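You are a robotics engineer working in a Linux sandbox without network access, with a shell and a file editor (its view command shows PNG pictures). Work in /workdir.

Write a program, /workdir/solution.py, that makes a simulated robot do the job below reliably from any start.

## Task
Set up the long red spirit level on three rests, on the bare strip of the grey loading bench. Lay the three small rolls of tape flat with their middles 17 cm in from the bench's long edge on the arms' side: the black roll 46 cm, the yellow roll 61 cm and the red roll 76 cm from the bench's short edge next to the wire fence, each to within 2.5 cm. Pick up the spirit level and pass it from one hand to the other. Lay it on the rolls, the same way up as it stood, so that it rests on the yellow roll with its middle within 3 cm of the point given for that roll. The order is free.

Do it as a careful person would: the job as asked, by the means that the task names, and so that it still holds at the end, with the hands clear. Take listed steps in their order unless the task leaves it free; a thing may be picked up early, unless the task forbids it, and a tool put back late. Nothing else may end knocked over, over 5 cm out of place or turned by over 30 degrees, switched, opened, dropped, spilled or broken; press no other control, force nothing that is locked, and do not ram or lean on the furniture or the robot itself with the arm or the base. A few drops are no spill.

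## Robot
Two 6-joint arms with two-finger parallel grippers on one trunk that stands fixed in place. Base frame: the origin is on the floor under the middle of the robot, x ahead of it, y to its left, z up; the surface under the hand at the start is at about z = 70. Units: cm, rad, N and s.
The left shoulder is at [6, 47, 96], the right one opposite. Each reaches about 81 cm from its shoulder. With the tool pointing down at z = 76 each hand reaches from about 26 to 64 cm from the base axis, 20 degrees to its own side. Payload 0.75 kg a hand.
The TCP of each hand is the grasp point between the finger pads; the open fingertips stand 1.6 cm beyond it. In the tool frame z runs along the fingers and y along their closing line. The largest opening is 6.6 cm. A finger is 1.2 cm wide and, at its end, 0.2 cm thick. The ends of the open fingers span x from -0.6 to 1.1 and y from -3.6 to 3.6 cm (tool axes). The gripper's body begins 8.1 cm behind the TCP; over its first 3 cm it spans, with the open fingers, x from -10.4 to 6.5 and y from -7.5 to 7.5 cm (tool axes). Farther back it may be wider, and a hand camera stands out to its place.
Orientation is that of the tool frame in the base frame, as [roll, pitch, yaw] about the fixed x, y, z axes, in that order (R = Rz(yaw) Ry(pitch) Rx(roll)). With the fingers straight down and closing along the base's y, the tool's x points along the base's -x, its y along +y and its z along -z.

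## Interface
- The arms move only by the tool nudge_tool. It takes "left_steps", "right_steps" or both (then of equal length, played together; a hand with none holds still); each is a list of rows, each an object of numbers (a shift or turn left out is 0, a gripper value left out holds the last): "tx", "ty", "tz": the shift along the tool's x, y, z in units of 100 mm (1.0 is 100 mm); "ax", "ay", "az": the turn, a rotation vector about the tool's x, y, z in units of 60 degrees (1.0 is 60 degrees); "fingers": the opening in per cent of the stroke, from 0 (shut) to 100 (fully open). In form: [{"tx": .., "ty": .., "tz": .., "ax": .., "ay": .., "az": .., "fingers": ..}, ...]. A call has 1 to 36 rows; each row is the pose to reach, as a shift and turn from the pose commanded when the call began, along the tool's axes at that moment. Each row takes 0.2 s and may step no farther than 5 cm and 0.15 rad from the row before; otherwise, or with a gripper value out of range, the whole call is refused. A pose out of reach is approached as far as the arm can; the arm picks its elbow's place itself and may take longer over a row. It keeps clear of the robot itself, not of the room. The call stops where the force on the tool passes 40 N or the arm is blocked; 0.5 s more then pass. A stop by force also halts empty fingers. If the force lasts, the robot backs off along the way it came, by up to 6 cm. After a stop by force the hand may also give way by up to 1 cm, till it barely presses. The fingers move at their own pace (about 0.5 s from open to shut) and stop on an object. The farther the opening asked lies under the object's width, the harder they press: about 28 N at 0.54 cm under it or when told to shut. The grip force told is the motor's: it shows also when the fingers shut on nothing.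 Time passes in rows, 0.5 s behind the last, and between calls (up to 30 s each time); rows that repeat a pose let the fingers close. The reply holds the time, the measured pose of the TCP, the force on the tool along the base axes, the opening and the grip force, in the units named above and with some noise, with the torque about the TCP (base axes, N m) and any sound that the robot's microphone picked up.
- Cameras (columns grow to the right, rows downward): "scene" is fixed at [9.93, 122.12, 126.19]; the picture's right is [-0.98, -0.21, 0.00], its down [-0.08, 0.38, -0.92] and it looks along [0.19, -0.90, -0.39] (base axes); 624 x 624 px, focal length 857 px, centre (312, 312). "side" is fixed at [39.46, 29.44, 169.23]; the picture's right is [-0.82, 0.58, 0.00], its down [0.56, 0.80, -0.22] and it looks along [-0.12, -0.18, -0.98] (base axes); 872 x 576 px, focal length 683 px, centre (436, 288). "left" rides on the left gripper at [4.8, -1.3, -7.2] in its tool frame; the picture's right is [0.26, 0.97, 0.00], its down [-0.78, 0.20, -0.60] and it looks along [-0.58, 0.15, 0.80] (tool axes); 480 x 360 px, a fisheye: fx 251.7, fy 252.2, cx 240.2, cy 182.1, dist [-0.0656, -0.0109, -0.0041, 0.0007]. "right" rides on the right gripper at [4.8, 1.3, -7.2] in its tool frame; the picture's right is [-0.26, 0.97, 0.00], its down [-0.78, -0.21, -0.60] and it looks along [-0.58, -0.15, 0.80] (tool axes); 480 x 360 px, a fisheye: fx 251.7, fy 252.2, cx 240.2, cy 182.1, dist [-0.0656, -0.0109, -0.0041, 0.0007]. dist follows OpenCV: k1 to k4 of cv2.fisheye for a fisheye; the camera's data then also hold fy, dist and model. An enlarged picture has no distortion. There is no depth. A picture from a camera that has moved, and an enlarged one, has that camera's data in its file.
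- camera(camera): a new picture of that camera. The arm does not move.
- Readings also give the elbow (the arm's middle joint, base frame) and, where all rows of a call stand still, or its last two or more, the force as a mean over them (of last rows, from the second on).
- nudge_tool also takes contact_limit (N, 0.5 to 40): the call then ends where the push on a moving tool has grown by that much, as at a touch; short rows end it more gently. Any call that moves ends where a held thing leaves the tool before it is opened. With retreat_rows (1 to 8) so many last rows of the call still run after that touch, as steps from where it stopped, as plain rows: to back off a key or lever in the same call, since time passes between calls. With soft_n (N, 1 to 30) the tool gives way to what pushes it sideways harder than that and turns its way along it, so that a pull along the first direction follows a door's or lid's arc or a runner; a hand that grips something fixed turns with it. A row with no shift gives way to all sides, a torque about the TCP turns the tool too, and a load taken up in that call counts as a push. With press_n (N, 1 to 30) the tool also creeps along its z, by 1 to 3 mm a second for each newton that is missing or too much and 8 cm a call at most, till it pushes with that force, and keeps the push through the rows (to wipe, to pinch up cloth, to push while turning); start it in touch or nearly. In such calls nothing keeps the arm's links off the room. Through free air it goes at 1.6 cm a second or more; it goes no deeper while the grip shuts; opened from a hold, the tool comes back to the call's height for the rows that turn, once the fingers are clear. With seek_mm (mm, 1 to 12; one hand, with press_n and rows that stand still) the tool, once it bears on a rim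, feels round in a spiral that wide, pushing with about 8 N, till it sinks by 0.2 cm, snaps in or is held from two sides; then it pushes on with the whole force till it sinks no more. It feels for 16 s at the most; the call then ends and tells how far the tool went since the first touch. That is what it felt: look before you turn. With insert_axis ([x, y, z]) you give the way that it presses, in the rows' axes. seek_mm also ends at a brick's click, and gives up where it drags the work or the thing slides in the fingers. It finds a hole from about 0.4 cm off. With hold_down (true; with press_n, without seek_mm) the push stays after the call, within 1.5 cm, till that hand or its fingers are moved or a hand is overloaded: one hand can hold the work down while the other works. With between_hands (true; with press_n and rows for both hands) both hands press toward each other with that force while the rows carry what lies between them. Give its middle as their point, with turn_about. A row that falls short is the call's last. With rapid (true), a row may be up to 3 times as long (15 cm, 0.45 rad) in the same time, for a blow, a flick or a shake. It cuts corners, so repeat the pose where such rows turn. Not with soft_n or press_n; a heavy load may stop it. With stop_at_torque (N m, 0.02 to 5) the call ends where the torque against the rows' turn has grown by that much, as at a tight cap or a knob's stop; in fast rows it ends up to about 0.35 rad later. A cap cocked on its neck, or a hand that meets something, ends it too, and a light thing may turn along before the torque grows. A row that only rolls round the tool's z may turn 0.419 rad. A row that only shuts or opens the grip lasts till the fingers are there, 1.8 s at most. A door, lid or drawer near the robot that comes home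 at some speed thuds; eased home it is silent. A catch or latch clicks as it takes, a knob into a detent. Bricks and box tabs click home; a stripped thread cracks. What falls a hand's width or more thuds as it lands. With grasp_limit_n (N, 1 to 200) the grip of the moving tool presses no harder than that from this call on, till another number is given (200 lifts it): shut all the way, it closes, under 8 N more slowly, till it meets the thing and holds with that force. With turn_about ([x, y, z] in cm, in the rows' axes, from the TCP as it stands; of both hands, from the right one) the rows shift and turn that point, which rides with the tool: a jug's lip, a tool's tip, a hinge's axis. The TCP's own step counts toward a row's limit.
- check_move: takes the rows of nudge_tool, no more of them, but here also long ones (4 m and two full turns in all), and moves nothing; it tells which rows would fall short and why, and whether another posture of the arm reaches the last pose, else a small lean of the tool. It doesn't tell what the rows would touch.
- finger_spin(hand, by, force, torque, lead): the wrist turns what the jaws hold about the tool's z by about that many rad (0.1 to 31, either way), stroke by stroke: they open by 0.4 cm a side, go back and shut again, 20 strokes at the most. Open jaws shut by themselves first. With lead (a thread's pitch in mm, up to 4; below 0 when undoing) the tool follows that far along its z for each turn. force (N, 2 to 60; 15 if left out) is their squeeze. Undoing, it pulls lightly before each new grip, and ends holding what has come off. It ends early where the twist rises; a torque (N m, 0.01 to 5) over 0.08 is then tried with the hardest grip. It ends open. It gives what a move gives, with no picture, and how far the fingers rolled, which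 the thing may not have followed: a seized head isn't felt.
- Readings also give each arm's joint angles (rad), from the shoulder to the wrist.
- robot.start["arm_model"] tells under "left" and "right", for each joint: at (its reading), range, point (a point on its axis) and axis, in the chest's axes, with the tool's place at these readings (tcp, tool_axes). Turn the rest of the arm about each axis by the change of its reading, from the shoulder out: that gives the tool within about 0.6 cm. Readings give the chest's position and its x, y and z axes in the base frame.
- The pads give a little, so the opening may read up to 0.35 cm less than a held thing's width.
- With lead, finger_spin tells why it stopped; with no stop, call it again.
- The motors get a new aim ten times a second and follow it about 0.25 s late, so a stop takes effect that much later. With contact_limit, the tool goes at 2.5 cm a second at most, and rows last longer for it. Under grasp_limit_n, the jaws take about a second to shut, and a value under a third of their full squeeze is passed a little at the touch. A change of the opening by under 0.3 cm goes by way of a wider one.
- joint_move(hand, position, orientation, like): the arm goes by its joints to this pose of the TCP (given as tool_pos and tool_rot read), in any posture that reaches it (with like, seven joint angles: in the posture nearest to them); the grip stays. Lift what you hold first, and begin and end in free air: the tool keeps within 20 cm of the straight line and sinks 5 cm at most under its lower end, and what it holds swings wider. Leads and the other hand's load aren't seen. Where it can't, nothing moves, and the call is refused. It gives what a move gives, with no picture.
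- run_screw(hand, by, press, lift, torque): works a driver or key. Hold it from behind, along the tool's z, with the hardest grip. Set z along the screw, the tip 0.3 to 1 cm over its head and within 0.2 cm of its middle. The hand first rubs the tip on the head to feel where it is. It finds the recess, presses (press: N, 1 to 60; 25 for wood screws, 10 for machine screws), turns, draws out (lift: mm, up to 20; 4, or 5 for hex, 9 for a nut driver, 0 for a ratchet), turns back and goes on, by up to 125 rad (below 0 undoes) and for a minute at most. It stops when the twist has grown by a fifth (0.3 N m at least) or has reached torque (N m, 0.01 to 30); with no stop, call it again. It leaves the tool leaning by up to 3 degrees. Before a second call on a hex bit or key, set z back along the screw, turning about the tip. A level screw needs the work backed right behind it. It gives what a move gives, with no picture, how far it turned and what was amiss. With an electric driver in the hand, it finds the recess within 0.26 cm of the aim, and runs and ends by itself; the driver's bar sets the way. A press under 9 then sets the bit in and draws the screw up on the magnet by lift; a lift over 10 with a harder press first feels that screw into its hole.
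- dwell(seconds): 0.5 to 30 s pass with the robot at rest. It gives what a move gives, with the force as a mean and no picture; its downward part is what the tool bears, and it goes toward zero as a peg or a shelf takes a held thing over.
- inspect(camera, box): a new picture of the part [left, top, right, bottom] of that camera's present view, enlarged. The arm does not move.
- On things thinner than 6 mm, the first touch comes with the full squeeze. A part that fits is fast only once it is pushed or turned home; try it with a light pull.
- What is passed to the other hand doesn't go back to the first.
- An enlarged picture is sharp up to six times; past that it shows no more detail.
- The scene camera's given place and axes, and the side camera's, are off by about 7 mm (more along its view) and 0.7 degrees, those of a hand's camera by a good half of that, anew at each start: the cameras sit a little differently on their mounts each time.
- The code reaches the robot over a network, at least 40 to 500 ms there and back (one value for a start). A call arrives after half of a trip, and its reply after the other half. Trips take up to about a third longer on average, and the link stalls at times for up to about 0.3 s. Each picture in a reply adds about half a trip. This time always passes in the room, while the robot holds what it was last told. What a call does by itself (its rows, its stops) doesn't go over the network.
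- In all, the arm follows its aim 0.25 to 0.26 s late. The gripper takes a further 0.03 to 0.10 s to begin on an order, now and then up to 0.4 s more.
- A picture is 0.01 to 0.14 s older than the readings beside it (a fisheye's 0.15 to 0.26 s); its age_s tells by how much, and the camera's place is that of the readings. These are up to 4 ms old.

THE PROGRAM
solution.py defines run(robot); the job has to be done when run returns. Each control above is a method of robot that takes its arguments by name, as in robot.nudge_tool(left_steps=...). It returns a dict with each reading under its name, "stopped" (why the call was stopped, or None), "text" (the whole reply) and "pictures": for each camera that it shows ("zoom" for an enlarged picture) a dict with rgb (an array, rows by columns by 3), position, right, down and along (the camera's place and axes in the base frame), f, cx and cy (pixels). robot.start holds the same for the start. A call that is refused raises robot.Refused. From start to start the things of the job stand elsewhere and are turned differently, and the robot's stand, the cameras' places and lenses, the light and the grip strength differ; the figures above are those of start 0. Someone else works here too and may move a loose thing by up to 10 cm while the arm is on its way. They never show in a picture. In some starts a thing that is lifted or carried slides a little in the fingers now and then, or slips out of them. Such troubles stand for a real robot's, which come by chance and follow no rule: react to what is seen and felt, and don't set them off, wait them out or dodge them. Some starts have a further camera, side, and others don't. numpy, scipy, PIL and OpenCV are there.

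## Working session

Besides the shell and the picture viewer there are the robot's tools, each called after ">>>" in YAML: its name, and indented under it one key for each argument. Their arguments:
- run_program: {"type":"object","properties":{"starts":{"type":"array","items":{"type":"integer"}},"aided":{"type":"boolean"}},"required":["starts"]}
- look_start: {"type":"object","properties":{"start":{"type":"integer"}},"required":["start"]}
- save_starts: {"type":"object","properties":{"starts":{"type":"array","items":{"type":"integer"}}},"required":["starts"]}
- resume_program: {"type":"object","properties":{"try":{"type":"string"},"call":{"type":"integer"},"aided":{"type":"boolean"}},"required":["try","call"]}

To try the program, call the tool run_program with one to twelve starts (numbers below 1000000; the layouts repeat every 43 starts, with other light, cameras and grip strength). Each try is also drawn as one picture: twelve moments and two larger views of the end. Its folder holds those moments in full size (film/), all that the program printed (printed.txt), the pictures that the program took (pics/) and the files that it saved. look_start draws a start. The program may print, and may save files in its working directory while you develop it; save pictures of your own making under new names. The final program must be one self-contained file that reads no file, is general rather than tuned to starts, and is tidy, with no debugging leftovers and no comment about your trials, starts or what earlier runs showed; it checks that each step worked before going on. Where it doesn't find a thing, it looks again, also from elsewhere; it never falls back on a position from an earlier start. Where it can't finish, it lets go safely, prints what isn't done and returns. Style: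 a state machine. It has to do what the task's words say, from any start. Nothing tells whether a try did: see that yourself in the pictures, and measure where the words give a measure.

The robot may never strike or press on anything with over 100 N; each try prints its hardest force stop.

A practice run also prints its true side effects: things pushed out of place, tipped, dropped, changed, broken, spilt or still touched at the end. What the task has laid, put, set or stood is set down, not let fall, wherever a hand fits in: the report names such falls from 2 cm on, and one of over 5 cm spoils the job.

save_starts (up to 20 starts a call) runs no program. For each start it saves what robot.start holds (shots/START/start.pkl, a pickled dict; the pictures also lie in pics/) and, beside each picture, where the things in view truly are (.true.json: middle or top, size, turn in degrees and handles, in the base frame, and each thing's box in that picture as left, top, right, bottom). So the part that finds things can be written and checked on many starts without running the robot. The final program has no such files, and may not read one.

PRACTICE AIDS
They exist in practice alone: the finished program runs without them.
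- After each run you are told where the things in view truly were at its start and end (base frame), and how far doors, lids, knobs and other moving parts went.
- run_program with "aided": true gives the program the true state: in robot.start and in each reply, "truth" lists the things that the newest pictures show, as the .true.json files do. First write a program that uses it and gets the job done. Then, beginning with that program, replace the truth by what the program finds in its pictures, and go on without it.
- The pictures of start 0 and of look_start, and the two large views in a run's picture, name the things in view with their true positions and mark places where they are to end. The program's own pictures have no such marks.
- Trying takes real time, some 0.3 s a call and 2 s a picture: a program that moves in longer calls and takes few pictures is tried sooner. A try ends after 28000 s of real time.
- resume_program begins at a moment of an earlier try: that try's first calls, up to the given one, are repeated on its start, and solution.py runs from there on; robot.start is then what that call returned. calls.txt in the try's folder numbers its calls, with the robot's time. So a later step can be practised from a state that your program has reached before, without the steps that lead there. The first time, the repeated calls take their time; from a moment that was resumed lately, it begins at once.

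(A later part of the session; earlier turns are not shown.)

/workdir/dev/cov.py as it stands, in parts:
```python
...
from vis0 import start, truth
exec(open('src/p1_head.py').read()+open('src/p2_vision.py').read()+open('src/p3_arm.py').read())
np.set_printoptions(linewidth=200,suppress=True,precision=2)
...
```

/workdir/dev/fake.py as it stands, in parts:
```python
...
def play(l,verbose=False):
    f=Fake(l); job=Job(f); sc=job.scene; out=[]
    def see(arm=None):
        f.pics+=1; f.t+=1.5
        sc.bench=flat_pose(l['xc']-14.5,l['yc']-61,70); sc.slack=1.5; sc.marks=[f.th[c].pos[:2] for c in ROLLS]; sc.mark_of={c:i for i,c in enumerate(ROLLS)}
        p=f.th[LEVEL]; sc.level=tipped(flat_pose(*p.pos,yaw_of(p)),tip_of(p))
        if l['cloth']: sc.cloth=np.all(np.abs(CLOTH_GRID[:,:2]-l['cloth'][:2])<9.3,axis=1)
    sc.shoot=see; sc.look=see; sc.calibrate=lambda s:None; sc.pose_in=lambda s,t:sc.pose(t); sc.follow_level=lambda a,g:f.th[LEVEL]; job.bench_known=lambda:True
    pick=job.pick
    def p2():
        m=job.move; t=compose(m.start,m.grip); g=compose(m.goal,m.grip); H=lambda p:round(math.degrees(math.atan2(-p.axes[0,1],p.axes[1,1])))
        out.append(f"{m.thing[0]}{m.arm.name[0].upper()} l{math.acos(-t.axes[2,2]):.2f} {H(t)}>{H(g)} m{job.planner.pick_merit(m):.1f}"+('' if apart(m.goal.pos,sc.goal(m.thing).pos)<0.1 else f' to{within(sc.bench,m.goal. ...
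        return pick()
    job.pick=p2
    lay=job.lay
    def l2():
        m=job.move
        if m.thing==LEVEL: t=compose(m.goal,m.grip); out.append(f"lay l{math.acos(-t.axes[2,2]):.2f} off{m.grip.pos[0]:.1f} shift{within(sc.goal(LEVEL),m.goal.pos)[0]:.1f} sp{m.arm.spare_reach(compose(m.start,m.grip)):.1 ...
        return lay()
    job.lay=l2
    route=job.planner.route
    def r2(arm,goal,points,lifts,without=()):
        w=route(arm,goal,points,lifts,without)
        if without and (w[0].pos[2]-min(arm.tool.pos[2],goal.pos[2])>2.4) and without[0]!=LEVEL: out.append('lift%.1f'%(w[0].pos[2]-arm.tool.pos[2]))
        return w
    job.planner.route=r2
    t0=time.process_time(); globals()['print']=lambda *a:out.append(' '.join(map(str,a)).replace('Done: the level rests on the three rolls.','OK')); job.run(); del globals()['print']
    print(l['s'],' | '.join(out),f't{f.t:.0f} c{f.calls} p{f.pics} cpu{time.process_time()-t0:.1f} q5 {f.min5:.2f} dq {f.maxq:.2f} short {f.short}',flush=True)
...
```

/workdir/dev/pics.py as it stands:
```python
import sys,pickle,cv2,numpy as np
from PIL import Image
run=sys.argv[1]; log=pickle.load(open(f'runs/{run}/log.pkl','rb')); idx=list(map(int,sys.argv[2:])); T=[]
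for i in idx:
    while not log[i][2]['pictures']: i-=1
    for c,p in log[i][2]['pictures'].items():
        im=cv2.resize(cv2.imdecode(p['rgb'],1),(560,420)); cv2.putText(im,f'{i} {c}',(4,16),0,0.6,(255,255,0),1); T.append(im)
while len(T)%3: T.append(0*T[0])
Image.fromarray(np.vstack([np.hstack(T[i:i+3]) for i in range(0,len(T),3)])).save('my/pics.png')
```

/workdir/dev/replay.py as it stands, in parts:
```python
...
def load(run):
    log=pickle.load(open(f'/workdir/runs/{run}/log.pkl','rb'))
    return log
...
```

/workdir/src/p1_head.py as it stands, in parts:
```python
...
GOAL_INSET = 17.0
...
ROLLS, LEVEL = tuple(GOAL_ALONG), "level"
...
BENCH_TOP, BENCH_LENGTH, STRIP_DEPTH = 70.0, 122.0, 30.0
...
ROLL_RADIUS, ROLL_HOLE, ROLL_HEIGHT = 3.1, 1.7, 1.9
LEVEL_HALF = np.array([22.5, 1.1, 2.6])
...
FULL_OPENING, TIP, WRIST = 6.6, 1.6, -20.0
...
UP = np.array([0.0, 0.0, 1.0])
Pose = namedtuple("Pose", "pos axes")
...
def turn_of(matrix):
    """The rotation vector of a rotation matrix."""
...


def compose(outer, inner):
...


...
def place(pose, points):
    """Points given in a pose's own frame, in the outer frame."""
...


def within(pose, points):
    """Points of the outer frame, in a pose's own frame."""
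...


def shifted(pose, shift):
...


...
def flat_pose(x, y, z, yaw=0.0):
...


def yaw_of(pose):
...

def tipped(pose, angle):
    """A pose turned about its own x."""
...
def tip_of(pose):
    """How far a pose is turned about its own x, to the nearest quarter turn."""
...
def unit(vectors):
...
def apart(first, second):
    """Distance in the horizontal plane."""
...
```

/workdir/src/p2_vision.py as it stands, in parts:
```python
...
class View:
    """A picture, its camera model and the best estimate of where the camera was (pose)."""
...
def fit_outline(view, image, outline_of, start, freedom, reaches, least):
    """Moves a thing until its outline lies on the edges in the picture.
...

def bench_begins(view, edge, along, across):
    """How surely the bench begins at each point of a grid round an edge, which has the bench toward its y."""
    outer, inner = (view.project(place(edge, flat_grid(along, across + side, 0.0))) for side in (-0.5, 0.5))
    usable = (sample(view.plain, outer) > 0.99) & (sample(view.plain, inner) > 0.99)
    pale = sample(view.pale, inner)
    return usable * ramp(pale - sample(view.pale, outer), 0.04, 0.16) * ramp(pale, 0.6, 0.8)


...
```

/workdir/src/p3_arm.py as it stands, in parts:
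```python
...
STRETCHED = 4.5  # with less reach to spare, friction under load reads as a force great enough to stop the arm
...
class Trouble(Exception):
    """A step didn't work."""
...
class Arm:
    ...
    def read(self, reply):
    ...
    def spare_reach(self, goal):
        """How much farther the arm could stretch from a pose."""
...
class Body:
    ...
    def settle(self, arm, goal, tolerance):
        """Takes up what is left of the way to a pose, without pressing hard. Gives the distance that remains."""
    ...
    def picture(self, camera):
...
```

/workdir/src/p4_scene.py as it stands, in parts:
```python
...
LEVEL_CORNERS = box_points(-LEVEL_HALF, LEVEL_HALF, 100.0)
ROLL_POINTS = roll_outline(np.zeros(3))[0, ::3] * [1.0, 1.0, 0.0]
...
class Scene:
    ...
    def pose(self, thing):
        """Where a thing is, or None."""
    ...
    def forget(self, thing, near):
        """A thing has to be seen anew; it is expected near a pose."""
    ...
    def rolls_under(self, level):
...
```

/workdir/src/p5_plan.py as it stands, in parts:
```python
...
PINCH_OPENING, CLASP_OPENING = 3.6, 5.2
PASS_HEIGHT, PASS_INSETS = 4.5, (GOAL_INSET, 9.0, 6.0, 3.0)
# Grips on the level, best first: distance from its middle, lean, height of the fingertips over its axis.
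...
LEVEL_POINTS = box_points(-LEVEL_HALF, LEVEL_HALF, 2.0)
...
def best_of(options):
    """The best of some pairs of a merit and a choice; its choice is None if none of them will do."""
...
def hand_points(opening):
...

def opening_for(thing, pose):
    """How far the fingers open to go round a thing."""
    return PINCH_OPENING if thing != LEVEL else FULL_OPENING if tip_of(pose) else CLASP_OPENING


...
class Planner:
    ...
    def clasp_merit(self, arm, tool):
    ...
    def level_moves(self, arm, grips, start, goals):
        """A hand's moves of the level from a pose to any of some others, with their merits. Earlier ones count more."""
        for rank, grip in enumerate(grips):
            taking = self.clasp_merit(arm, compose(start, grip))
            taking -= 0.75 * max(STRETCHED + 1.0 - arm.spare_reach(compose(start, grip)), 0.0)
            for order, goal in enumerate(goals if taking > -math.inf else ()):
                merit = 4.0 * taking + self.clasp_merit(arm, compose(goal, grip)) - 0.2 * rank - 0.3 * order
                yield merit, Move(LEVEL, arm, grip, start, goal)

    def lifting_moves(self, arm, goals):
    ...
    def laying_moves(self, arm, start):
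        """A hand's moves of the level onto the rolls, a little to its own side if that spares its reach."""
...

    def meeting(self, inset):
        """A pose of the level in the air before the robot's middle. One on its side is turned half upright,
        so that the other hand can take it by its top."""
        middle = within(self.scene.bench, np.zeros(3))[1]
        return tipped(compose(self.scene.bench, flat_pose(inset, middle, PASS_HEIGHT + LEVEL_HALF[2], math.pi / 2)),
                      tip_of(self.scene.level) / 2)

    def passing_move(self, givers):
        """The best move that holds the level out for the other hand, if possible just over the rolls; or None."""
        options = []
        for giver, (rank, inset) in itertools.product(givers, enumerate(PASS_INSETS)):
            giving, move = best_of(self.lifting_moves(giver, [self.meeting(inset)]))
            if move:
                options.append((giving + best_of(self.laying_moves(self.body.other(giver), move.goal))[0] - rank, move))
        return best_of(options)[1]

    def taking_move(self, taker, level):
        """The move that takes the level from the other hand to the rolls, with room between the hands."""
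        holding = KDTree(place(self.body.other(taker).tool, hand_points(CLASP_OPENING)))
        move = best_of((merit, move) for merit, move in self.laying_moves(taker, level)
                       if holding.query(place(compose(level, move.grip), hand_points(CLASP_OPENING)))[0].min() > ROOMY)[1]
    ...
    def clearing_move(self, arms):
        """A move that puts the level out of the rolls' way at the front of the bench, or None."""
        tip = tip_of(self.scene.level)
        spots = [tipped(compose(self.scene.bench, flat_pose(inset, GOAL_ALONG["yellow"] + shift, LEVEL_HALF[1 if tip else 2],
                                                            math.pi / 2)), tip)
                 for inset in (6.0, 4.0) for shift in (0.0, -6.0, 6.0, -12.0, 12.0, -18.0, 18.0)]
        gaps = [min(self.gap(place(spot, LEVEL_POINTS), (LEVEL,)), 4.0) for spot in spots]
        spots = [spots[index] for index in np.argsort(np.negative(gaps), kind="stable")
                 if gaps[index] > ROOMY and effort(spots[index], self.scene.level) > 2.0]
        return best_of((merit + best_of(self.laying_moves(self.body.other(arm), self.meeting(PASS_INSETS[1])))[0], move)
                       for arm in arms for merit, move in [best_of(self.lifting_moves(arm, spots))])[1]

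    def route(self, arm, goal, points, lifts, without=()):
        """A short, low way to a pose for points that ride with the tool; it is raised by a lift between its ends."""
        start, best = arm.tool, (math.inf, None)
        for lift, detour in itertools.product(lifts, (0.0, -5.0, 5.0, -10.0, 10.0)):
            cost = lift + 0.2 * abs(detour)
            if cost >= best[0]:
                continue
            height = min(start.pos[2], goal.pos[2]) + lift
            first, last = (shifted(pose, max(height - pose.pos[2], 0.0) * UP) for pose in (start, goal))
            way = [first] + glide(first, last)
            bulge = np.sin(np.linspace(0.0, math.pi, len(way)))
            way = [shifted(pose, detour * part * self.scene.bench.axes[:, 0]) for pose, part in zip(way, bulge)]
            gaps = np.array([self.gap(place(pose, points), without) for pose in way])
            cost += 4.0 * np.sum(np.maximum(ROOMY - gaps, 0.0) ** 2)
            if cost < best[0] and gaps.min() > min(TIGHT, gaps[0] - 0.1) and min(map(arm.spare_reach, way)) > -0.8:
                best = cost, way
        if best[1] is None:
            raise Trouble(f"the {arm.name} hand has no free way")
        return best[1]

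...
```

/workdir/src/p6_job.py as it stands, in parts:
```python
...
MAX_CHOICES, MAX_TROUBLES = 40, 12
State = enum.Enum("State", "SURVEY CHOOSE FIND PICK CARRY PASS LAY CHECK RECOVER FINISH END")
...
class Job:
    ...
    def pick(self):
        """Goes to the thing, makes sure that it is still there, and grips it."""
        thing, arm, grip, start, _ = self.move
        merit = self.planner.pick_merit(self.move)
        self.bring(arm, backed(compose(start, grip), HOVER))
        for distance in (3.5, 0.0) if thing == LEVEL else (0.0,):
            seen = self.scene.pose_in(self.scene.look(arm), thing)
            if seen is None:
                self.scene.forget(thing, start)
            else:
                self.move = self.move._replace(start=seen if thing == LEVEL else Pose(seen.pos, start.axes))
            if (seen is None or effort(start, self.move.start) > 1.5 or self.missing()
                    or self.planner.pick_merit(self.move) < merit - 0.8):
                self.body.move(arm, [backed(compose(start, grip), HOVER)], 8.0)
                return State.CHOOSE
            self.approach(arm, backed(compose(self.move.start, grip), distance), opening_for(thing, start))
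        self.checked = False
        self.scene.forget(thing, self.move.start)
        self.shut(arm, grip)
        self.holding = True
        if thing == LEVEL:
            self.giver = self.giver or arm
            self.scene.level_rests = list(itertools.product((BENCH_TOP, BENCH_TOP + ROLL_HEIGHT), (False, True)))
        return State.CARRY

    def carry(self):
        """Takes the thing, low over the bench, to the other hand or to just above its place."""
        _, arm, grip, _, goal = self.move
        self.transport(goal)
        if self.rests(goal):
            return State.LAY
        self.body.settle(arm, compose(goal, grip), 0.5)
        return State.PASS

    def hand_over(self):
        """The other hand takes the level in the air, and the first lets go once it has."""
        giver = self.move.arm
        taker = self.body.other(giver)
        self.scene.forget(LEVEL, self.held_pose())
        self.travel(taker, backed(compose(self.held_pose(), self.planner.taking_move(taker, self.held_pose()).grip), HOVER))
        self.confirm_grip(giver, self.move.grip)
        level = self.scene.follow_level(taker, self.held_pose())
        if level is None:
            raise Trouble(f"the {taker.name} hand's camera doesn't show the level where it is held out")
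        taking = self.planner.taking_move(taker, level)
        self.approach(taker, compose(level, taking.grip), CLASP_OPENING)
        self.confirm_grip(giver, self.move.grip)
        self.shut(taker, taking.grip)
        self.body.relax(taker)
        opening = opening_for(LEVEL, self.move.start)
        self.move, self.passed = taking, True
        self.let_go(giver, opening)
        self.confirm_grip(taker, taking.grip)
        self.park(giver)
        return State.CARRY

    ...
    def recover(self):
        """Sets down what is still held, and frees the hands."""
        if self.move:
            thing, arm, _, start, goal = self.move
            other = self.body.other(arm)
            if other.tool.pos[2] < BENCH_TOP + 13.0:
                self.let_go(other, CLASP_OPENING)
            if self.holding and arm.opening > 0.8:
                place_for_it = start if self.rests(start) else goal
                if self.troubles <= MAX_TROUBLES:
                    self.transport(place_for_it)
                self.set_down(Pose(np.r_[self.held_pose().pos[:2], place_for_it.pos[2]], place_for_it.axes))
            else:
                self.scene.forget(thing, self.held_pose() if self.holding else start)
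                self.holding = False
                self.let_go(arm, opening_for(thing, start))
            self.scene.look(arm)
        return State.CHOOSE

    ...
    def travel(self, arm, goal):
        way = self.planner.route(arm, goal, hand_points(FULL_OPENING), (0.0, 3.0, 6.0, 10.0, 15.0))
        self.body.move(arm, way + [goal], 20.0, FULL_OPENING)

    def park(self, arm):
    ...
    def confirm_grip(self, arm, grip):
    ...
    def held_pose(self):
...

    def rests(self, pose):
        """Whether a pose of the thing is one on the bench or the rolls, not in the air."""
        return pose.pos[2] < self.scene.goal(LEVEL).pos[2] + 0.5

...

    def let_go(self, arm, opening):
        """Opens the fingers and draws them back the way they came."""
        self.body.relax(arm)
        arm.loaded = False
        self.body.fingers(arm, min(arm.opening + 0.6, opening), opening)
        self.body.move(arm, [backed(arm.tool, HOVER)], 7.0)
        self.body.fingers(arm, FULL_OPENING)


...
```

```bash
cd /workdir && cat > dev/calls.py <<'E'
import pickle,sys
run=sys.argv[1]; log=pickle.load(open(f'/workdir/runs/{run}/log.pkl','rb'))
for i in range(int(sys.argv[2]),min(len(log),int(sys.argv[3])+1)):
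    n,k,r=log[i]
    if 'left_width' not in r: continue
    h=[a for a in('left','right') if a+'_steps' in k]
    print(i,n[:5],[(a[0],len(k[a+'_steps']),r[a+'_tool_pos'],r[a+'_width'],r[a+'_wrist_force'],r[a+'_wrist_torque']) for a in h],r['t'],[(x['centre'],x['yaw'],x['tilt']) for x in r.get('truth',[]) if x['name']=='spirit level'],r['stopped'] or '')
E
python dev/calls.py 013_start12 90 110 | tr -d "'" ; python dev/pics.py 013_start12 98 115 89
```

```text
90 nudge [(l, 5, [39.62, -3.83, 73.11], 5.21, [-11.6, 15.4, 7.1], [0.26, 0.24, -0.22])] 165.3 [([40.1, -7.0, 72.6], 90.0, 0)] 
91 nudge [(l, 3, [39.65, -3.94, 73.17], 2.16, [-7.9, 9.4, 6.8], [0.24, -0.17, -0.02])] 166.9 [([40.1, -7.0, 72.6], 90.0, 0)] 
92 nudge [(l, 5, [39.72, -4.24, 76.34], 2.13, [12.3, -14.6, -10.5], [-0.06, -0.29, 0.12])] 168.7 [([40.0, -7.0, 72.6], 90.0, 2)] 
93 nudge [(l, 2, [39.69, -4.22, 76.32], 2.17, [-3.8, 3.2, 8.7], [-0.05, -0.05, 0.0])] 169.8 [([40.0, -6.9, 72.6], 90.0, 2)] 
94 nudge [(l, 2, [39.76, -4.29, 76.32], 2.17, [-14.4, 15.8, 12.8], [0.02, -0.13, -0.09])] 171.1 [([40.1, -7.0, 72.6], 90.0, 2)] 
95 nudge [(l, 8, [43.68, 3.41, 77.69], 2.17, [16.1, -14.4, -14.1], [-0.08, -0.34, 0.17])] 173.5 [([43.9, 0.8, 73.9], 90.0, 4)] 
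96 nudge [(r, 18, [43.39, -6.91, 84.76], 6.62, [-13.4, -12.1, 2.7], [-0.16, 0.13, 0.16])] 178.0 [([43.9, 0.9, 74.0], 90.0, 4)] 
97 dwell [] 179.2 [([43.9, 0.9, 74.0], 90.0, 4)] 
99 nudge [(r, 8, [43.33, -4.17, 77.4], 5.2, [-11.5, -10.2, 7.0], [-0.1, 0.26, 0.23])] 182.2 [([43.9, 1.0, 74.0], 90.0, 4)] 
100 nudge [(r, 4, [43.34, -2.74, 75.36], 5.2, [-10.7, -9.5, 6.5], [-0.12, 0.26, 0.24])] 183.8 [([43.9, 1.0, 74.1], 90.0, 4)] 
101 nudge [(r, 3, [43.39, -2.63, 75.37], 2.2, [-11.9, -10.6, 5.7], [0.13, -0.15, -0.02])] 185.4 [([44.1, 1.0, 74.1], 90.0, 4)] 
102 nudge [(r, 2, [43.35, -2.66, 75.39], 2.2, [-4.1, -0.1, -4.3], [0.25, -0.23, -0.3])] 186.6 [([44.0, 1.0, 74.1], 90.0, 4)] 
103 nudge [(l, 2, [43.7, 3.55, 77.97], 2.17, [11.4, -10.6, -5.9], [0.06, 0.36, -0.07])] 187.8 [([44.0, 1.0, 74.1], 90.0, 4)] 
104 nudge [(l, 3, [43.65, 3.6, 77.96], 5.16, [-2.1, 1.7, -5.0], [-0.24, -0.35, 0.2])] 189.7 [([44.0, 0.9, 74.0], 90.0, 3)] 
105 nudge [(l, 8, [43.68, 7.3, 85.22], 5.16, [13.0, -12.0, -6.1], [-0.29, -0.31, 0.28])] 192.0 [([44.1, 0.9, 74.0], 90.0, 3)] 
106 nudge [(l, 2, [43.54, 7.44, 85.16], 6.57, [3.5, -4.5, -6.9], [-0.26, -0.35, 0.21])] 193.2 [([44.1, 0.9, 74.0], 90.0, 3)] 
107 nudge [(l, 18, [30.22, 42.14, 91.91], 6.57, [10.7, -3.8, 0.3], [-0.01, 0.4, 0.08])] 197.7 [([44.1, 0.9, 74.0], 90.0, 3)] 
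108 nudge [(r, 4, [43.45, -2.81, 77.01], 2.15, [16.5, 14.9, -15.7], [-0.03, -0.29, -0.24])] 199.2 [([44.1, 0.8, 75.6], 90.0, 2)] 
109 nudge [(r, 8, [51.72, -8.13, 77.76], 0.01, [1.6, -0.1, -0.6], [0.06, -0.02, -0.04])] 201.8 [([47.6, -1.8, 72.6], 90.0, 0)] stopped in row 8 (right hand): the held thing left the tool; the commanded pose is now the measured one
110 nudge [(r, 2, [51.71, -8.12, 77.78], 0.01, [0.6, 0.9, -3.4], [0.01, -0.15, -0.04])] 203.1 [([47.6, -1.8, 72.6], 90.0, 0)] 
```

View /workdir/my/pics.png

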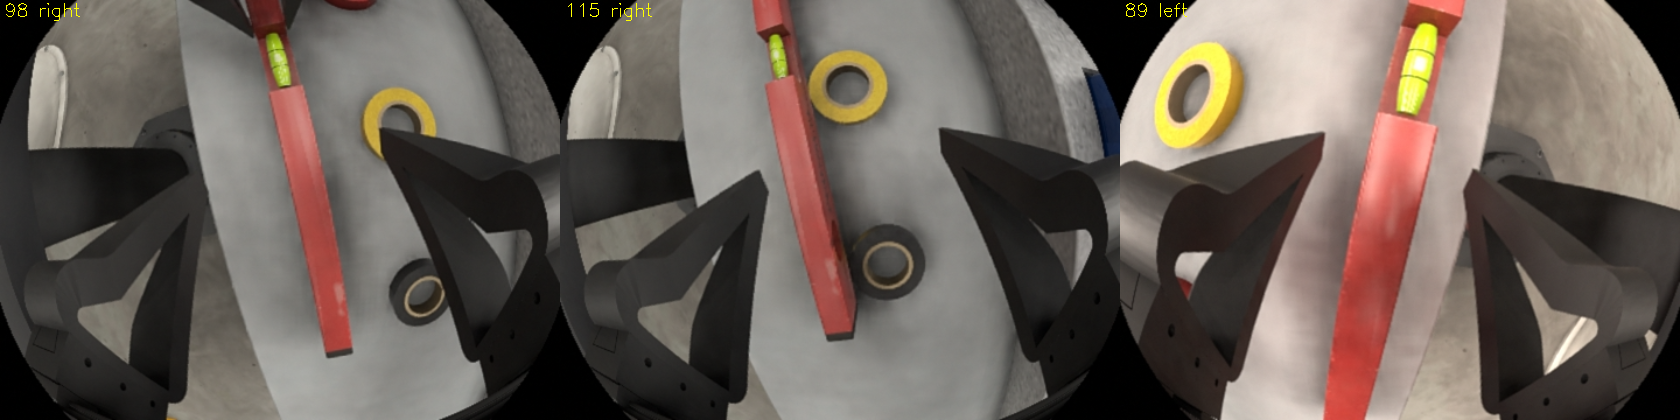

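```bash
cd /workdir && cat dev/held.py | head -30; grep -h follow runs/009*/notes.txt runs/01[03]*/notes.txt | cut -c1-110; for r in runs/009*; do echo $r $(grep follow $r/notes.txt | cut -d']' -f1 | tr -d '['); done
```

```text
# the held level's fit on the stored views
import sys,pickle,glob; runs=sys.argv[1:]; sys.argv=['x']
exec(open('dev/fake.py').read().split("if __name__")[0])
np.set_printoptions(precision=2)
T=[]
for run in runs:
    for o in pickle.load(open(f'runs/{run}/views.pkl','rb')):
        if o['guess'] is None: continue
        v=View({**o['pic'],'rgb':cv2.imdecode(o['pic']['rgb'],1)}); v.pose=Pose(*o['pose']); v.free=np.unpackbits(o['free'])[:v.free.size].reshape(v.free.shape).astype(np.float32)
        g=Pose(*o['guess']); fr=[1.0, 0.4, 0.7, 0.0, float(__import__('os').environ.get('P',0.1)), 0.03]
        if o['opening']<3: v.free=View({**o['pic'],'rgb':cv2.imdecode(o['pic']['rgb'],1)}).free
        f1=fit_outline(v,-v.redness,level_outline,g,fr,(20,10,5),0.05); c=centre_level(v,f1.pose,g.pos)[1]; f2=fit_outline(v,-v.redness,level_outline,c,fr,(8,4,2),0.05)
        lv=[t for t in o['truth'] or [] if t['name']=='spirit level']
        print(run,o['i'],o['arm'],'w%.1f'%o['opening'],'%.2f %d'%f1[1:3],within(g,c.pos),'%.2f %d'%f2[1:3],within(g,f2.pose.pos),np.degrees(turn_of(g.axes.T@f2.pose.axes)),'err',f2.pose.pos-lv[0]['centre'] if lv else '')
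        im=(cv2.imdecode(o['pic']['rgb'],1)*(0.5+0.5*v.free[...,None])).astype(np.uint8); im=cv2.resize(im,None,fx=1.25,fy=1.25)
        for p,col in((g,(0,0,255)),(f2.pose,(0,255,0))):
            for q in v.project(place(p,level_outline(within(p,v.pose.pos))[0])): cv2.circle(im,tuple(int(x) for x in (q+0.5)*1.25),2,col,-1)
        cv2.putText(im,f"{run} {o['i']}",(4,16),0,0.5,(255,255,0),1); T.append(im)
T=T[:9]
while len(T)%3: T.append(0*T[0])
cv2.imwrite('my/held.png',np.vstack([np.hstack(T[i:i+3]) for i in range(0,len(T),3)])[...,::-1])
[118]    follow right FAILED
[122]    follow left [48.09  5.2  76.9 ] shift [-0.02  0.05 -0.3 ] turn [ 0.   -1.47  0.13] | T[47.2,20.0,70.9
[132]    follow left FAILED
[136]    follow left FAILED
[102]    follow right FAILED
[105]    follow left [41.53 -0.75 77.04] shift [-0.34  0.37 -0.29] turn [0.   2.64 0.94] | T[42.1,15.2,70.9] T
[118]    follow left FAILED
[123]    follow left FAILED
[130]    follow left [44.84 -0.81 77.2 ] shift [-0.01 -0.06  0.33] turn [1.11 0.26 0.24] | T[52.4,19.9,70.9] T
[125]    follow left [47.58 -0.39 77.16] shift [ 0.19 -0.02  0.27] turn [0.99 0.15 0.48] | T[47.3,19.7,70.9] T
[94]    follow left [42.56  0.14 77.28] shift [-0.2  -0.07  0.45] turn [1.34 0.9  0.35] | T[42.3,10.2,70.9] T[
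[98]    follow right [43.8   0.48 75.48] shift [ 0.57 -0.06 -1.85] turn [-0.95 -7.51 -0.75] | T[52.2,10.0,70.9
[105]    follow left [44.63 -0.24 76.61] shift [-0.26 -0.03 -0.44] turn [-0.97  2.94 -0.13] | T[52.4,14.8,70.9
[96]    follow right [44.22 -0.34 77.16] shift [-0.11  0.02  0.05] turn [ 0.68 -0.3   0.15] | T[52.2,6.8,70.9]
runs/009_start0 118 122 132 136
runs/009_start25
runs/009_start3
runs/009_start34 102 105 118 123
```

```bash
cd /workdir && python - <<'E'
import pickle,cv2,numpy as np
T=[]
for run,i in (('009_start0',118),('009_start0',132),('009_start34',102)):
    log=pickle.load(open(f'runs/{run}/log.pkl','rb'))
    for c,p in log[i][2]['pictures'].items(): T.append(cv2.imdecode(p['rgb'],1)[...,::-1])
cv2.imwrite('my/pics.png',np.hstack(T))
E
```

```text
(no output)
```

View /workdir/my/pics.png

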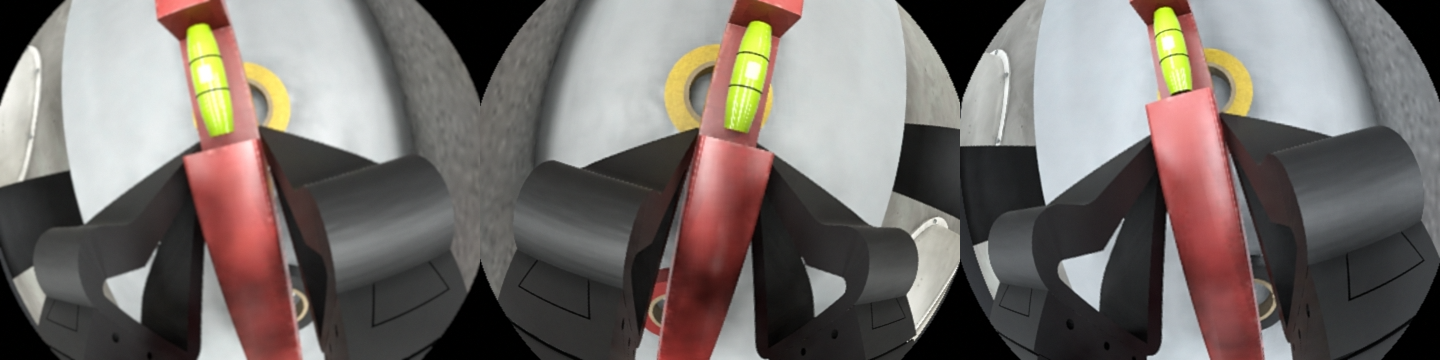

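```bash
cd /workdir && ls runs/*/views.pkl; cat > /tmp/h.py <<'E'
import sys,pickle,glob; runs=sys.argv[1:]; sys.argv=['x']
exec(open('dev/fake.py').read().split("if __name__")[0])
np.set_printoptions(precision=2)
for run in runs:
    for o in pickle.load(open(f'runs/{run}/views.pkl','rb')):
        lv=[t for t in o['truth'] or [] if t['name']=='spirit level']
        if not lv: continue
        v=View({**o['pic'],'rgb':cv2.imdecode(o['pic']['rgb'],1)}); v.pose=Pose(*o['pose'])
        c=np.array(lv[0]['centre'])+[0,0,1.4]; d=np.linalg.norm(c-v.pose.pos)
        if d>14: continue
        green=((v.yellowness>0.3)&(v.redness<0.0)&(v.free>0)).astype(np.uint8); green=cv2.morphologyEx(green,cv2.MORPH_OPEN,np.ones((5,5),np.uint8))
        A=cv2.contourArea(cv2.convexHull(cv2.findNonZero(green))) if green.any() else 0
        print(run,o['i'],'w%.1f'%o['opening'],'d%.1f'%d,'area %.2f'%(A/v.focal[0]**2*d*d),end=' ')
        if o['guess'] is not None and o['opening']<3:
            g=Pose(*o['guess'])
            for dz in (0,1.5,3):
                gg=shifted(g,dz*UP); fr=[0.5,0.3,1.0,0.01,0.05,0.02]
                f=fit_outline(v,-v.redness,level_outline,gg,fr,(30,20,10,5,3),0.05)
                print('| %.2f %d'%f[1:3],within(g,f.pose.pos),np.degrees(turn_of(g.axes.T@f.pose.axes))[1].round(1),end=' ')
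        print()
E
python /tmp/h.py 009_start0 009_start34 009_start3 009_start25
```

```text
runs/007_start2/views.pkl
runs/007_start3/views.pkl
runs/009_start0/views.pkl
runs/009_start25/views.pkl
runs/009_start3/views.pkl
runs/009_start34/views.pkl
009_start0 110 w5.2 d12.0 area 2.90 
009_start0 118 w2.2 d8.7 area 3.68 | 0.69 49 [ 0.02  0.23 -0.1 ] -5.6 | 0.70 49 [ 0.06  0.21 -0.  ] -6.0 | 0.47 28 [-0.1   0.1   2.27] 0.7 
009_start0 132 w2.2 d8.9 area 3.86 | 0.72 50 [-0.01  0.1   0.05] 5.4 | 0.75 52 [0.   0.09 0.12] 5.6 | 0.53 31 [0.1  0.01 2.32] -0.0 
009_start0 136 w2.2 d8.9 area 3.86 | 0.77 53 [-0.    0.08  0.12] 5.5 | 0.78 54 [-0.03  0.08  0.18] 5.7 | 0.53 31 [ 0.35 -0.01  2.52] -0.5 
009_start34 94 w5.2 d13.9 area 2.84 
009_start34 102 w2.2 d10.4 area 3.40 | 0.77 49 [0.14 0.41 0.01] -3.5 | 0.79 52 [0.12 0.4  0.13] -4.0 | 0.77 51 [0.11 0.39 0.28] -4.6 
009_start34 118 w2.2 d7.4 area 3.53 | 0.77 51 [-0.    0.16  0.34] 3.1 | 0.79 52 [-0.08  0.15  0.4 ] 3.3 | 0.54 32 [0.48 0.12 1.27] -4.3 
009_start34 123 w2.2 d7.4 area 3.51 | 0.78 51 [0.   0.12 0.4 ] 3.2 | 0.81 52 [-0.05  0.11  0.43] 3.3 | 0.61 36 [0.34 0.12 0.16] -1.0 
009_start25 54 w6.6 d13.0 area 0.00 
009_start25 97 w6.6 d13.3 area 0.00 
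009_start25 116 w6.6 d13.2 area 0.00 
009_start25 125 w5.2 d13.6 area 2.81 
009_start25 155 w5.2 d13.5 area 2.82 
```

```bash
cd /workdir && python - <<'E'
def sub(p,*pairs):
    s=open(p).read()
    for a,b in pairs:
        assert s.count(a)==1,(p,a,s.count(a))
        s=s.replace(a,b)
    open(p,'w').write(s)
sub('src/p2_vision.py',('''def bench_begins(''','''def vial_size(view):
    """The area in pixels of the level's vial, from close by."""
    green = ((view.yellowness > 0.3) & (view.redness < 0.0) & (view.free > 0)).astype(np.uint8)
    blobs = cv2.findContours(green, cv2.RETR_EXTERNAL, cv2.CHAIN_APPROX_SIMPLE)[0]
    parts = [blob for blob in blobs if cv2.contourArea(blob) > 100.0]
    return cv2.contourArea(cv2.convexHull(np.vstack(parts))) if parts else 0.0


def bench_begins('''))
sub('src/p5_plan.py',
('PASS_HEIGHT, PASS_INSETS = 4.5, (GOAL_INSET, 9.0, 6.0, 3.0)','''PASS_HEIGHT = BENCH_TOP + 4.5 + LEVEL_HALF[2]  # of the level's middle
PASS_INSETS = (GOAL_INSET, GOAL_INSET - 1.5, 9.0, 6.0, 3.0)  # over the rolls, or else well clear of them'''),
('''def opening_for(''','''def rests(pose):
    """Whether a thing's pose is one on the bench or the rolls, not in the air."""
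    return pose.pos[2] < PASS_HEIGHT - 2.1


def opening_for('''),
('''            taking = self.clasp_merit(arm, compose(start, grip))
            taking -= 0.75 * max(STRETCHED + 1.0 - arm.spare_reach(compose(start, grip)), 0.0)
''','''            tool = compose(start, grip)
            taking = self.clasp_merit(arm, tool)
            if rests(start):
                taking = 4.0 * taking - 3.0 * max(STRETCHED + 1.0 - arm.spare_reach(tool), 0.0)
'''),
('merit = 4.0 * taking + self.clasp','merit = taking + self.clasp'),
('''    def meeting(self, inset):
        """A pose of the level in the air before the robot's middle. One on its side is turned half upright,
        so that the other hand can take it by its top."""
        middle = within(self.scene.bench, np.zeros(3))[1]
        return tipped(compose(self.scene.bench, flat_pose(inset, middle, PASS_HEIGHT + LEVEL_HALF[2], math.pi / 2)),
                      tip_of(self.scene.level) / 2)
''','''    def meeting(self, inset):
        """A pose of the level in the air before the robot's middle."""
        middle = within(self.scene.bench, np.zeros(3))[1]
        return compose(self.scene.bench, flat_pose(inset, middle, PASS_HEIGHT - BENCH_TOP, math.pi / 2))
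'''),
('''        """The best move that holds the level out for the other hand, if possible just over the rolls; or None."""
        options = []
        for giver, (rank, inset) in itertools.product(givers, enumerate(PASS_INSETS)):
            giving, move = best_of(self.lifting_moves(giver, [self.meeting(inset)]))
            if move:
                options.append((giving + best_of(self.laying_moves(self.body.other(giver), move.goal))[0] - rank, move))
''','''        """The best move that holds the level out for the other hand, if possible just over the rolls; or None.

        One that lies on its side is turned partly upright, so that the other hand can take it by its top.
        """
        tip = tip_of(self.scene.level)
        options = []
        for giver, inset, part in itertools.product(givers, PASS_INSETS, (0.25, 0.38, 0.5, 0.62, 0.75) if tip else (0.0,)):
            giving, move = best_of(self.lifting_moves(giver, [tipped(self.meeting(inset), part * tip)]))
            if move:
                laying = best_of(self.laying_moves(self.body.other(giver), move.goal))[0]
                options.append((giving + laying + 0.4 * inset - 2.0 * abs(part - 0.5), move))
'''),
('self.meeting(PASS_INSETS[1])','self.meeting(PASS_INSETS[2])'),
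('''    def route(self, arm, goal, points, lifts, without=()):
        """A short, low way to a pose for points that ride with the tool; it is raised by a lift between its ends."""''',
'''    def route(self, arm, goal, points, heights, without=()):
        """A short way to a pose for points that ride with the tool, which keeps above the lowest height that will do."""'''),
('''        for lift, detour in itertools.product(lifts, (0.0, -5.0, 5.0, -10.0, 10.0)):
            cost = lift + 0.2 * abs(detour)
''','''        for height, detour in itertools.product(heights, (0.0, -5.0, 5.0, -10.0, 10.0)):
            cost = height + 0.2 * abs(detour)
'''),
('''            height = min(start.pos[2], goal.pos[2]) + lift
''',''))
s=open('src/p6_job.py').read()
def cut(a,b,new):
    global s
    i=s.index(a); j=s.index(b,i); s=s[:i]+new+s[j:]
cut('    def carry(self):','    def hand_over','''    def carry(self):
        """Takes the thing, low over the bench, to the other hand or to just above its place."""
        thing, arm, grip, start, goal = self.move
        seat = vial_size(self.body.picture(arm.name)) if thing == LEVEL and rests(start) else None
        way = self.lift(goal)
        if seat and vial_size(self.body.picture(arm.name)) < 0.78 * seat:
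            raise Trouble(f"the level has slid down in the {arm.name} hand")
        self.body.move(arm, way, 9.0)
        self.confirm_grip(arm, grip)
        if rests(goal):
            return State.LAY
        self.body.settle(arm, compose(goal, grip), 0.5)
        return State.PASS

''')
s=s.replace('''        if level is None:
            raise Trouble(f"the {taker.name} hand's camera doesn't show the level where it is held out")
''','''        if level is None or place(level, LEVEL_CORNERS)[:, 2].min() < BENCH_TOP + ROLL_HEIGHT:
            raise Trouble(f"the {taker.name} hand's camera doesn't show the level held out in the air")
''')
cut('            thing, arm, _, start, goal = self.move\n            other','            else:\n                self.scene.forget','''            thing, arm, _, start, _ = self.move
            other = self.body.other(arm)
            if other.tool.pos[2] < BENCH_TOP + 13.0:
                self.let_go(other, FULL_OPENING)
            self.park(other)
            if self.holding and arm.opening > 0.8:
                spot = self.refuge()
                if self.troubles <= MAX_TROUBLES:
                    self.body.move(arm, self.lift(spot), 9.0)
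                self.set_down(shifted(self.held_pose(), (spot.pos - self.held_pose().pos) * UP))
''')
s=s.replace('''        way = self.planner.route(arm, goal, hand_points(FULL_OPENING), (0.0, 3.0, 6.0, 10.0, 15.0))
''','''        heights = min(arm.tool.pos[2], goal.pos[2]) + np.array([0.0, 3.0, 6.0, 10.0, 15.0])
        way = self.planner.route(arm, goal, hand_points(FULL_OPENING), heights)
''')
cut('    def rests(self, pose):','    def let_go','''    def refuge(self):
        """Where to put the held thing after trouble: at the end of its way if it is there, else at the beginning."""
        _, _, _, start, goal = self.move
        spot = goal if apart(self.held_pose().pos, goal.pos) < 2.5 else start
        if rests(spot):
            return spot
        tip = tip_of(start if rests(start) else goal)
        below = tipped(flat_pose(*spot.pos[:2], BENCH_TOP + LEVEL_HALF[1 if tip else 2], yaw_of(spot)), tip)
        return shifted(below, ROLL_HEIGHT * bool(self.scene.rolls_under(below)) * UP)

    def lift(self, goal):
        """Raises the held thing as its way to a pose asks. Gives the rest of the way, which ends over a pose of rest."""
        thing, arm, grip, _, _ = self.move
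        load = within(grip, LEVEL_POINTS if thing == LEVEL else ROLL_POINTS)
        heights = np.array([PASS_HEIGHT, PASS_HEIGHT + 3.0] if thing == LEVEL else BENCH_TOP + np.array([2.3, 3.6, 7.0]))
        tool = compose(goal, grip)
        first, *way = self.planner.route(arm, tool, np.vstack([hand_points(arm.opening), load]),
                                         heights + tool.pos[2] - goal.pos[2], (thing,))
        if first.pos[2] > arm.tool.pos[2] + 0.8:
            if arm.spare_reach(arm.tool) < STRETCHED:
                first = shifted(first, 0.6 * unit((first.pos - arm.points[1]) * [1.0, 1.0, 0.0]))  # spares the elbow
            self.body.move(arm, [first], 5.0)
            self.confirm_grip(arm, grip)
            self.body.settle(arm, first, 0.6)
        return way

    def set_down(self, goal):
        """Lowers the held thing until something stops it, and lets go."""
        thing, arm, grip, _, _ = self.move
        for depth in (-1.2, *np.arange(0.8 if thing == LEVEL else 0.5, 2.8, 0.6)):
            tool = shifted(compose(goal, grip), -depth * UP)
            self.body.move(arm, [tool], 4.0)
            if arm.tool.pos[2] > tool.pos[2] + (0.35 if depth > 0.0 else 0.8):
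                break
            if depth < 0.0:
                self.body.settle(arm, tool, 0.35)
        self.scene.forget(thing, goal)
        self.holding = False
        self.let_go(arm, opening_for(thing, goal))

''')
open('src/p6_job.py','w').write(s)
sub('dev/fake.py',("sc.shoot=see;","job.body.picture=lambda c:None; globals()['vial_size']=lambda v:1000; sc.shoot=see;"),
("(w[0].pos[2]-min(arm.tool.pos[2],goal.pos[2])>2.4) and without[0]!=LEVEL","w[len(w)//2].pos[2]>lifts[0]+1"))
E
(python dev/fake.py $(seq 0 21) > /tmp/a.txt & python dev/fake.py $(seq 22 42) > /tmp/b.txt; wait); cat /tmp/a.txt /tmp/b.txt | sed -E 's/ h?-?[0-9]+>-?[0-9]+//g; s/\| [ryb][LR] [^|]*//g; s/ [ryb][LR] [^|]*//; s/ q5.*//' | cut -c1-260
```

```text
0| lR l0.48 m6.0 to[17.  56.   7.1] off-3.7 sp13/6 | lay l0.48 off3.7 shift0.0 sp6.1/9.1 | OK t187 c71 p22 cpu7.5
1| lL l0.48 m6.0 off3.7 sp15/10 | lay l0.48 off-3.7 shift0.0 sp9.8/9.8 | OK t181 c70 p22 cpu8.8
2| lR l0.48 m6.0 off-3.7 sp16/2 | lay l0.57 off4.5 shift0.0 sp3.5/3.4 | OK t182 c69 p22 cpu7.4
3| lL l0.48 m6.0 to[17.  56.   7.1] off3.7 sp30/6 | lay l0.48 off-3.7 shift0.0 sp6.1/2.7 | OK t191 c70 p22 cpu7.9
4| lR l0.48 m6.0 to[17.  56.   7.1] off-3.7 sp18/6 | lay l0.48 off3.7 shift0.0 sp6.1/9.0 | OK t183 c70 p22 cpu7.0
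5| lR l0.48 m6.0 off-3.7 sp20/2 | lay l0.57 off4.5 shift0.0 sp3.5/3.5 | OK t183 c69 p22 cpu6.9
6| lR l0.48 m6.0 to[15.5 56.   7.1] off-3.7 sp19/3 | lay l0.48 off3.7 shift0.0 sp3.3/4.9 | OK t188 c71 p22 cpu6.5
7| lL l0.48 m6.0 off3.7 sp14/2 | lay l0.57 off-4.5 shift0.0 sp3.5/3.4 | OK t186 c70 p22 cpu5.2
8| lR l0.48 m6.0 off-3.7 sp21/10 | lay l0.48 off3.7 shift0.0 sp9.8/9.7 | OK t181 c70 p22 cpu7.8
9| lL l0.48 m6.0 to[17.  66.   7.1] off3.7 sp13/6 | lay l0.48 off-3.7 shift0.0 sp6.1/9.0 | OK t185 c70 p22 cpu5.8
10| lL l0.48 m6.0 off3.7 sp16/2 | lay l0.57 off-4.5 shift0.0 sp3.5/3.4 | OK t186 c70 p22 cpu6.2
11| lR l0.48 m6.0 off-3.7 sp20/6 | lay l0.48 off3.7 shift0.0 sp6.1/6.0 | OK t186 c71 p22 cpu6.9
12| lL l0.48 m5.9 to[15.5 66.   7.1] off3.7 sp6/3 | lay l0.48 off-3.7 shift0.0 sp3.3/4.9 | OK t187 c70 p22 cpu5.7
13| lR l0.48 m6.0 to[17.  56.   7.1] off-3.7 sp9/6 | lay l0.48 off3.7 shift0.0 sp6.1/9.0 | OK t187 c71 p22 cpu7.3
14| lL l0.48 m6.0 to[17.  66.   7.1] off3.7 sp10/6 | lay l0.48 off-3.7 shift0.0 sp6.1/9.0 | OK t187 c71 p22 cpu7.5
15| lL l0.48 m6.0 off3.7 sp22/6 | lay l0.48 off-3.7 shift0.0 sp6.1/6.0 | OK t186 c71 p22 cpu7.9
16| lL l0.48 m6.0 off3.7 sp21/10 | lay l0.48 off-3.7 shift0.0 sp9.8/9.7 | OK t183 c70 p22 cpu6.3
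17| lR l0.48 m6.0 off-3.7 sp22/6 | lay l0.48 off3.7 shift0.0 sp6.1/6.0 | OK t184 c70 p22 cpu7.1
18| lL l0.48 m6.0 off3.7 sp20/6 | lay l0.48 off-3.7 shift0.0 sp6.1/6.0 | OK t183 c70 p22 cpu7.0
19| lR l0.48 m6.0 off-3.7 sp19/10 | lay l0.48 off3.7 shift0.0 sp9.8/9.7 | OK t179 c69 p22 cpu6.9
20| lR l0.48 m6.0 off-3.7 sp19/6 | lay l0.48 off3.7 shift0.0 sp6.1/6.0 | OK t182 c70 p22 cpu7.2
21| lR l0.48 m6.0 to[15.5 56.   7.1] off-3.7 sp11/3 | lay l0.48 off3.7 shift0.0 sp3.3/4.9 | OK t214 c83 p24 cpu7.2
22| lR l0.48 m6.0 to[17.  56.   7.1] off-3.7 sp19/6 | lay l0.48 off3.7 shift0.0 sp6.1/9.0 | OK t187 c71 p22 cpu6.9
23| lR l0.48 m6.0 to[17.  56.   7.1] off-3.7 sp8/6 | lay l0.48 off3.7 shift0.0 sp6.1/9.1 | OK t181 c69 p22 cpu5.3
24| lL l0.48 m6.0 to[17.  56.   7.1] off3.7 sp28/10 | lay l0.48 off-3.7 shift0.0 sp9.8/6.2 | OK t188 c70 p22 cpu7.5
25| lL l0.48 m6.0 to[17.  56.   7.1] off3.7 sp21/2 | lay l0.57 off-4.5 shift-1.4 sp3.5/1.8 | OK t216 c82 p24 cpu6.5
26| lL l0.48 m6.0 off3.7 sp15/2 | lay l0.57 off-4.5 shift0.0 sp3.5/3.5 | OK t190 c71 p22 cpu5.9
27| lR l0.48 m6.0 to[17.  56.   7.1] off-3.7 sp11/10 | lay l0.48 off3.7 shift0.0 sp9.8/13.0 | OK t187 c71 p22 cpu7.3
28| lL l0.48 m6.0 to[15.5 66.   7.1] off3.7 sp11/3 | lay l0.48 off-3.7 shift0.0 sp3.3/4.9 | OK t190 c71 p22 cpu5.4
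29| lL l0.48 m6.0 to[17.  56.   7.1] off3.7 sp28/10 | lay l0.48 off-3.7 shift0.0 sp9.8/6.2 | OK t185 c70 p22 cpu6.0
30| lL l0.48 m6.0 to[15.5 66.   7.1] off3.7 sp13/3 | lay l0.48 off-3.7 shift0.0 sp3.3/4.9 | OK t189 c71 p22 cpu6.2
31| lL l0.48 m5.9 to[15.5 66.   7.1] off3.7 sp6/3 | lay l0.48 off-3.7 shift0.0 sp3.3/4.9 | OK t190 c71 p22 cpu6.4
32| lL l0.48 m6.0 off3.7 sp22/6 | lay l0.48 off-3.7 shift0.0 sp6.1/6.0 | OK t187 c71 p22 cpu6.8
33| lR l0.48 m6.0 off-3.7 sp13/10 | lay l0.48 off3.7 shift0.0 sp9.8/9.7 | OK t181 c69 p22 cpu6.2
34| lL l0.48 m6.0 off3.7 sp13/10 | lay l0.48 off-3.7 shift0.0 sp9.8/9.8 | OK t182 c70 p22 cpu7.4
35| lR l0.48 m6.0 off-3.7 sp22/6 | lay l0.48 off3.7 shift0.0 sp6.1/6.0 | OK t186 c70 p22 cpu6.8
36| lR l0.48 m6.0 off-3.7 sp24/6 | lay l0.48 off3.7 shift0.0 sp6.1/6.0 | OK t179 c69 p22 cpu6.0
37| lR l0.48 m6.0 off-3.7 sp13/2 | lay l0.57 off4.5 shift0.0 sp3.5/3.5 | OK t184 c69 p22 cpu6.5
38| lL l0.48 m6.0 off3.7 sp24/10 | lay l0.48 off-3.7 shift0.0 sp9.8/9.7 | OK t182 c70 p22 cpu7.8
39| lL l0.48 m6.0 to[17.  66.   7.1] off3.7 sp16/10 | lay l0.48 off-3.7 shift0.0 sp9.8/13.0 | OK t183 c70 p22 cpu6.6
40| lR l0.48 m6.0 to[17.  66.   7.1] off-3.7 sp34/10 | lay l0.48 off3.7 shift0.0 sp9.8/6.2 | OK t184 c69 p22 cpu7.6
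41| lR l0.57 m6.0 to[17.  66.   7.1] off-4.5 sp21/8 | lay l0.48 off3.7 shift0.0 sp6.1/2.7 | OK t188 c69 p22 cpu6.1
42| lL l0.48 m6.0 off3.7 sp18/6 | lay l0.48 off-3.7 shift0.0 sp6.1/6.0 | OK t186 c71 p22 cpu7.0
```

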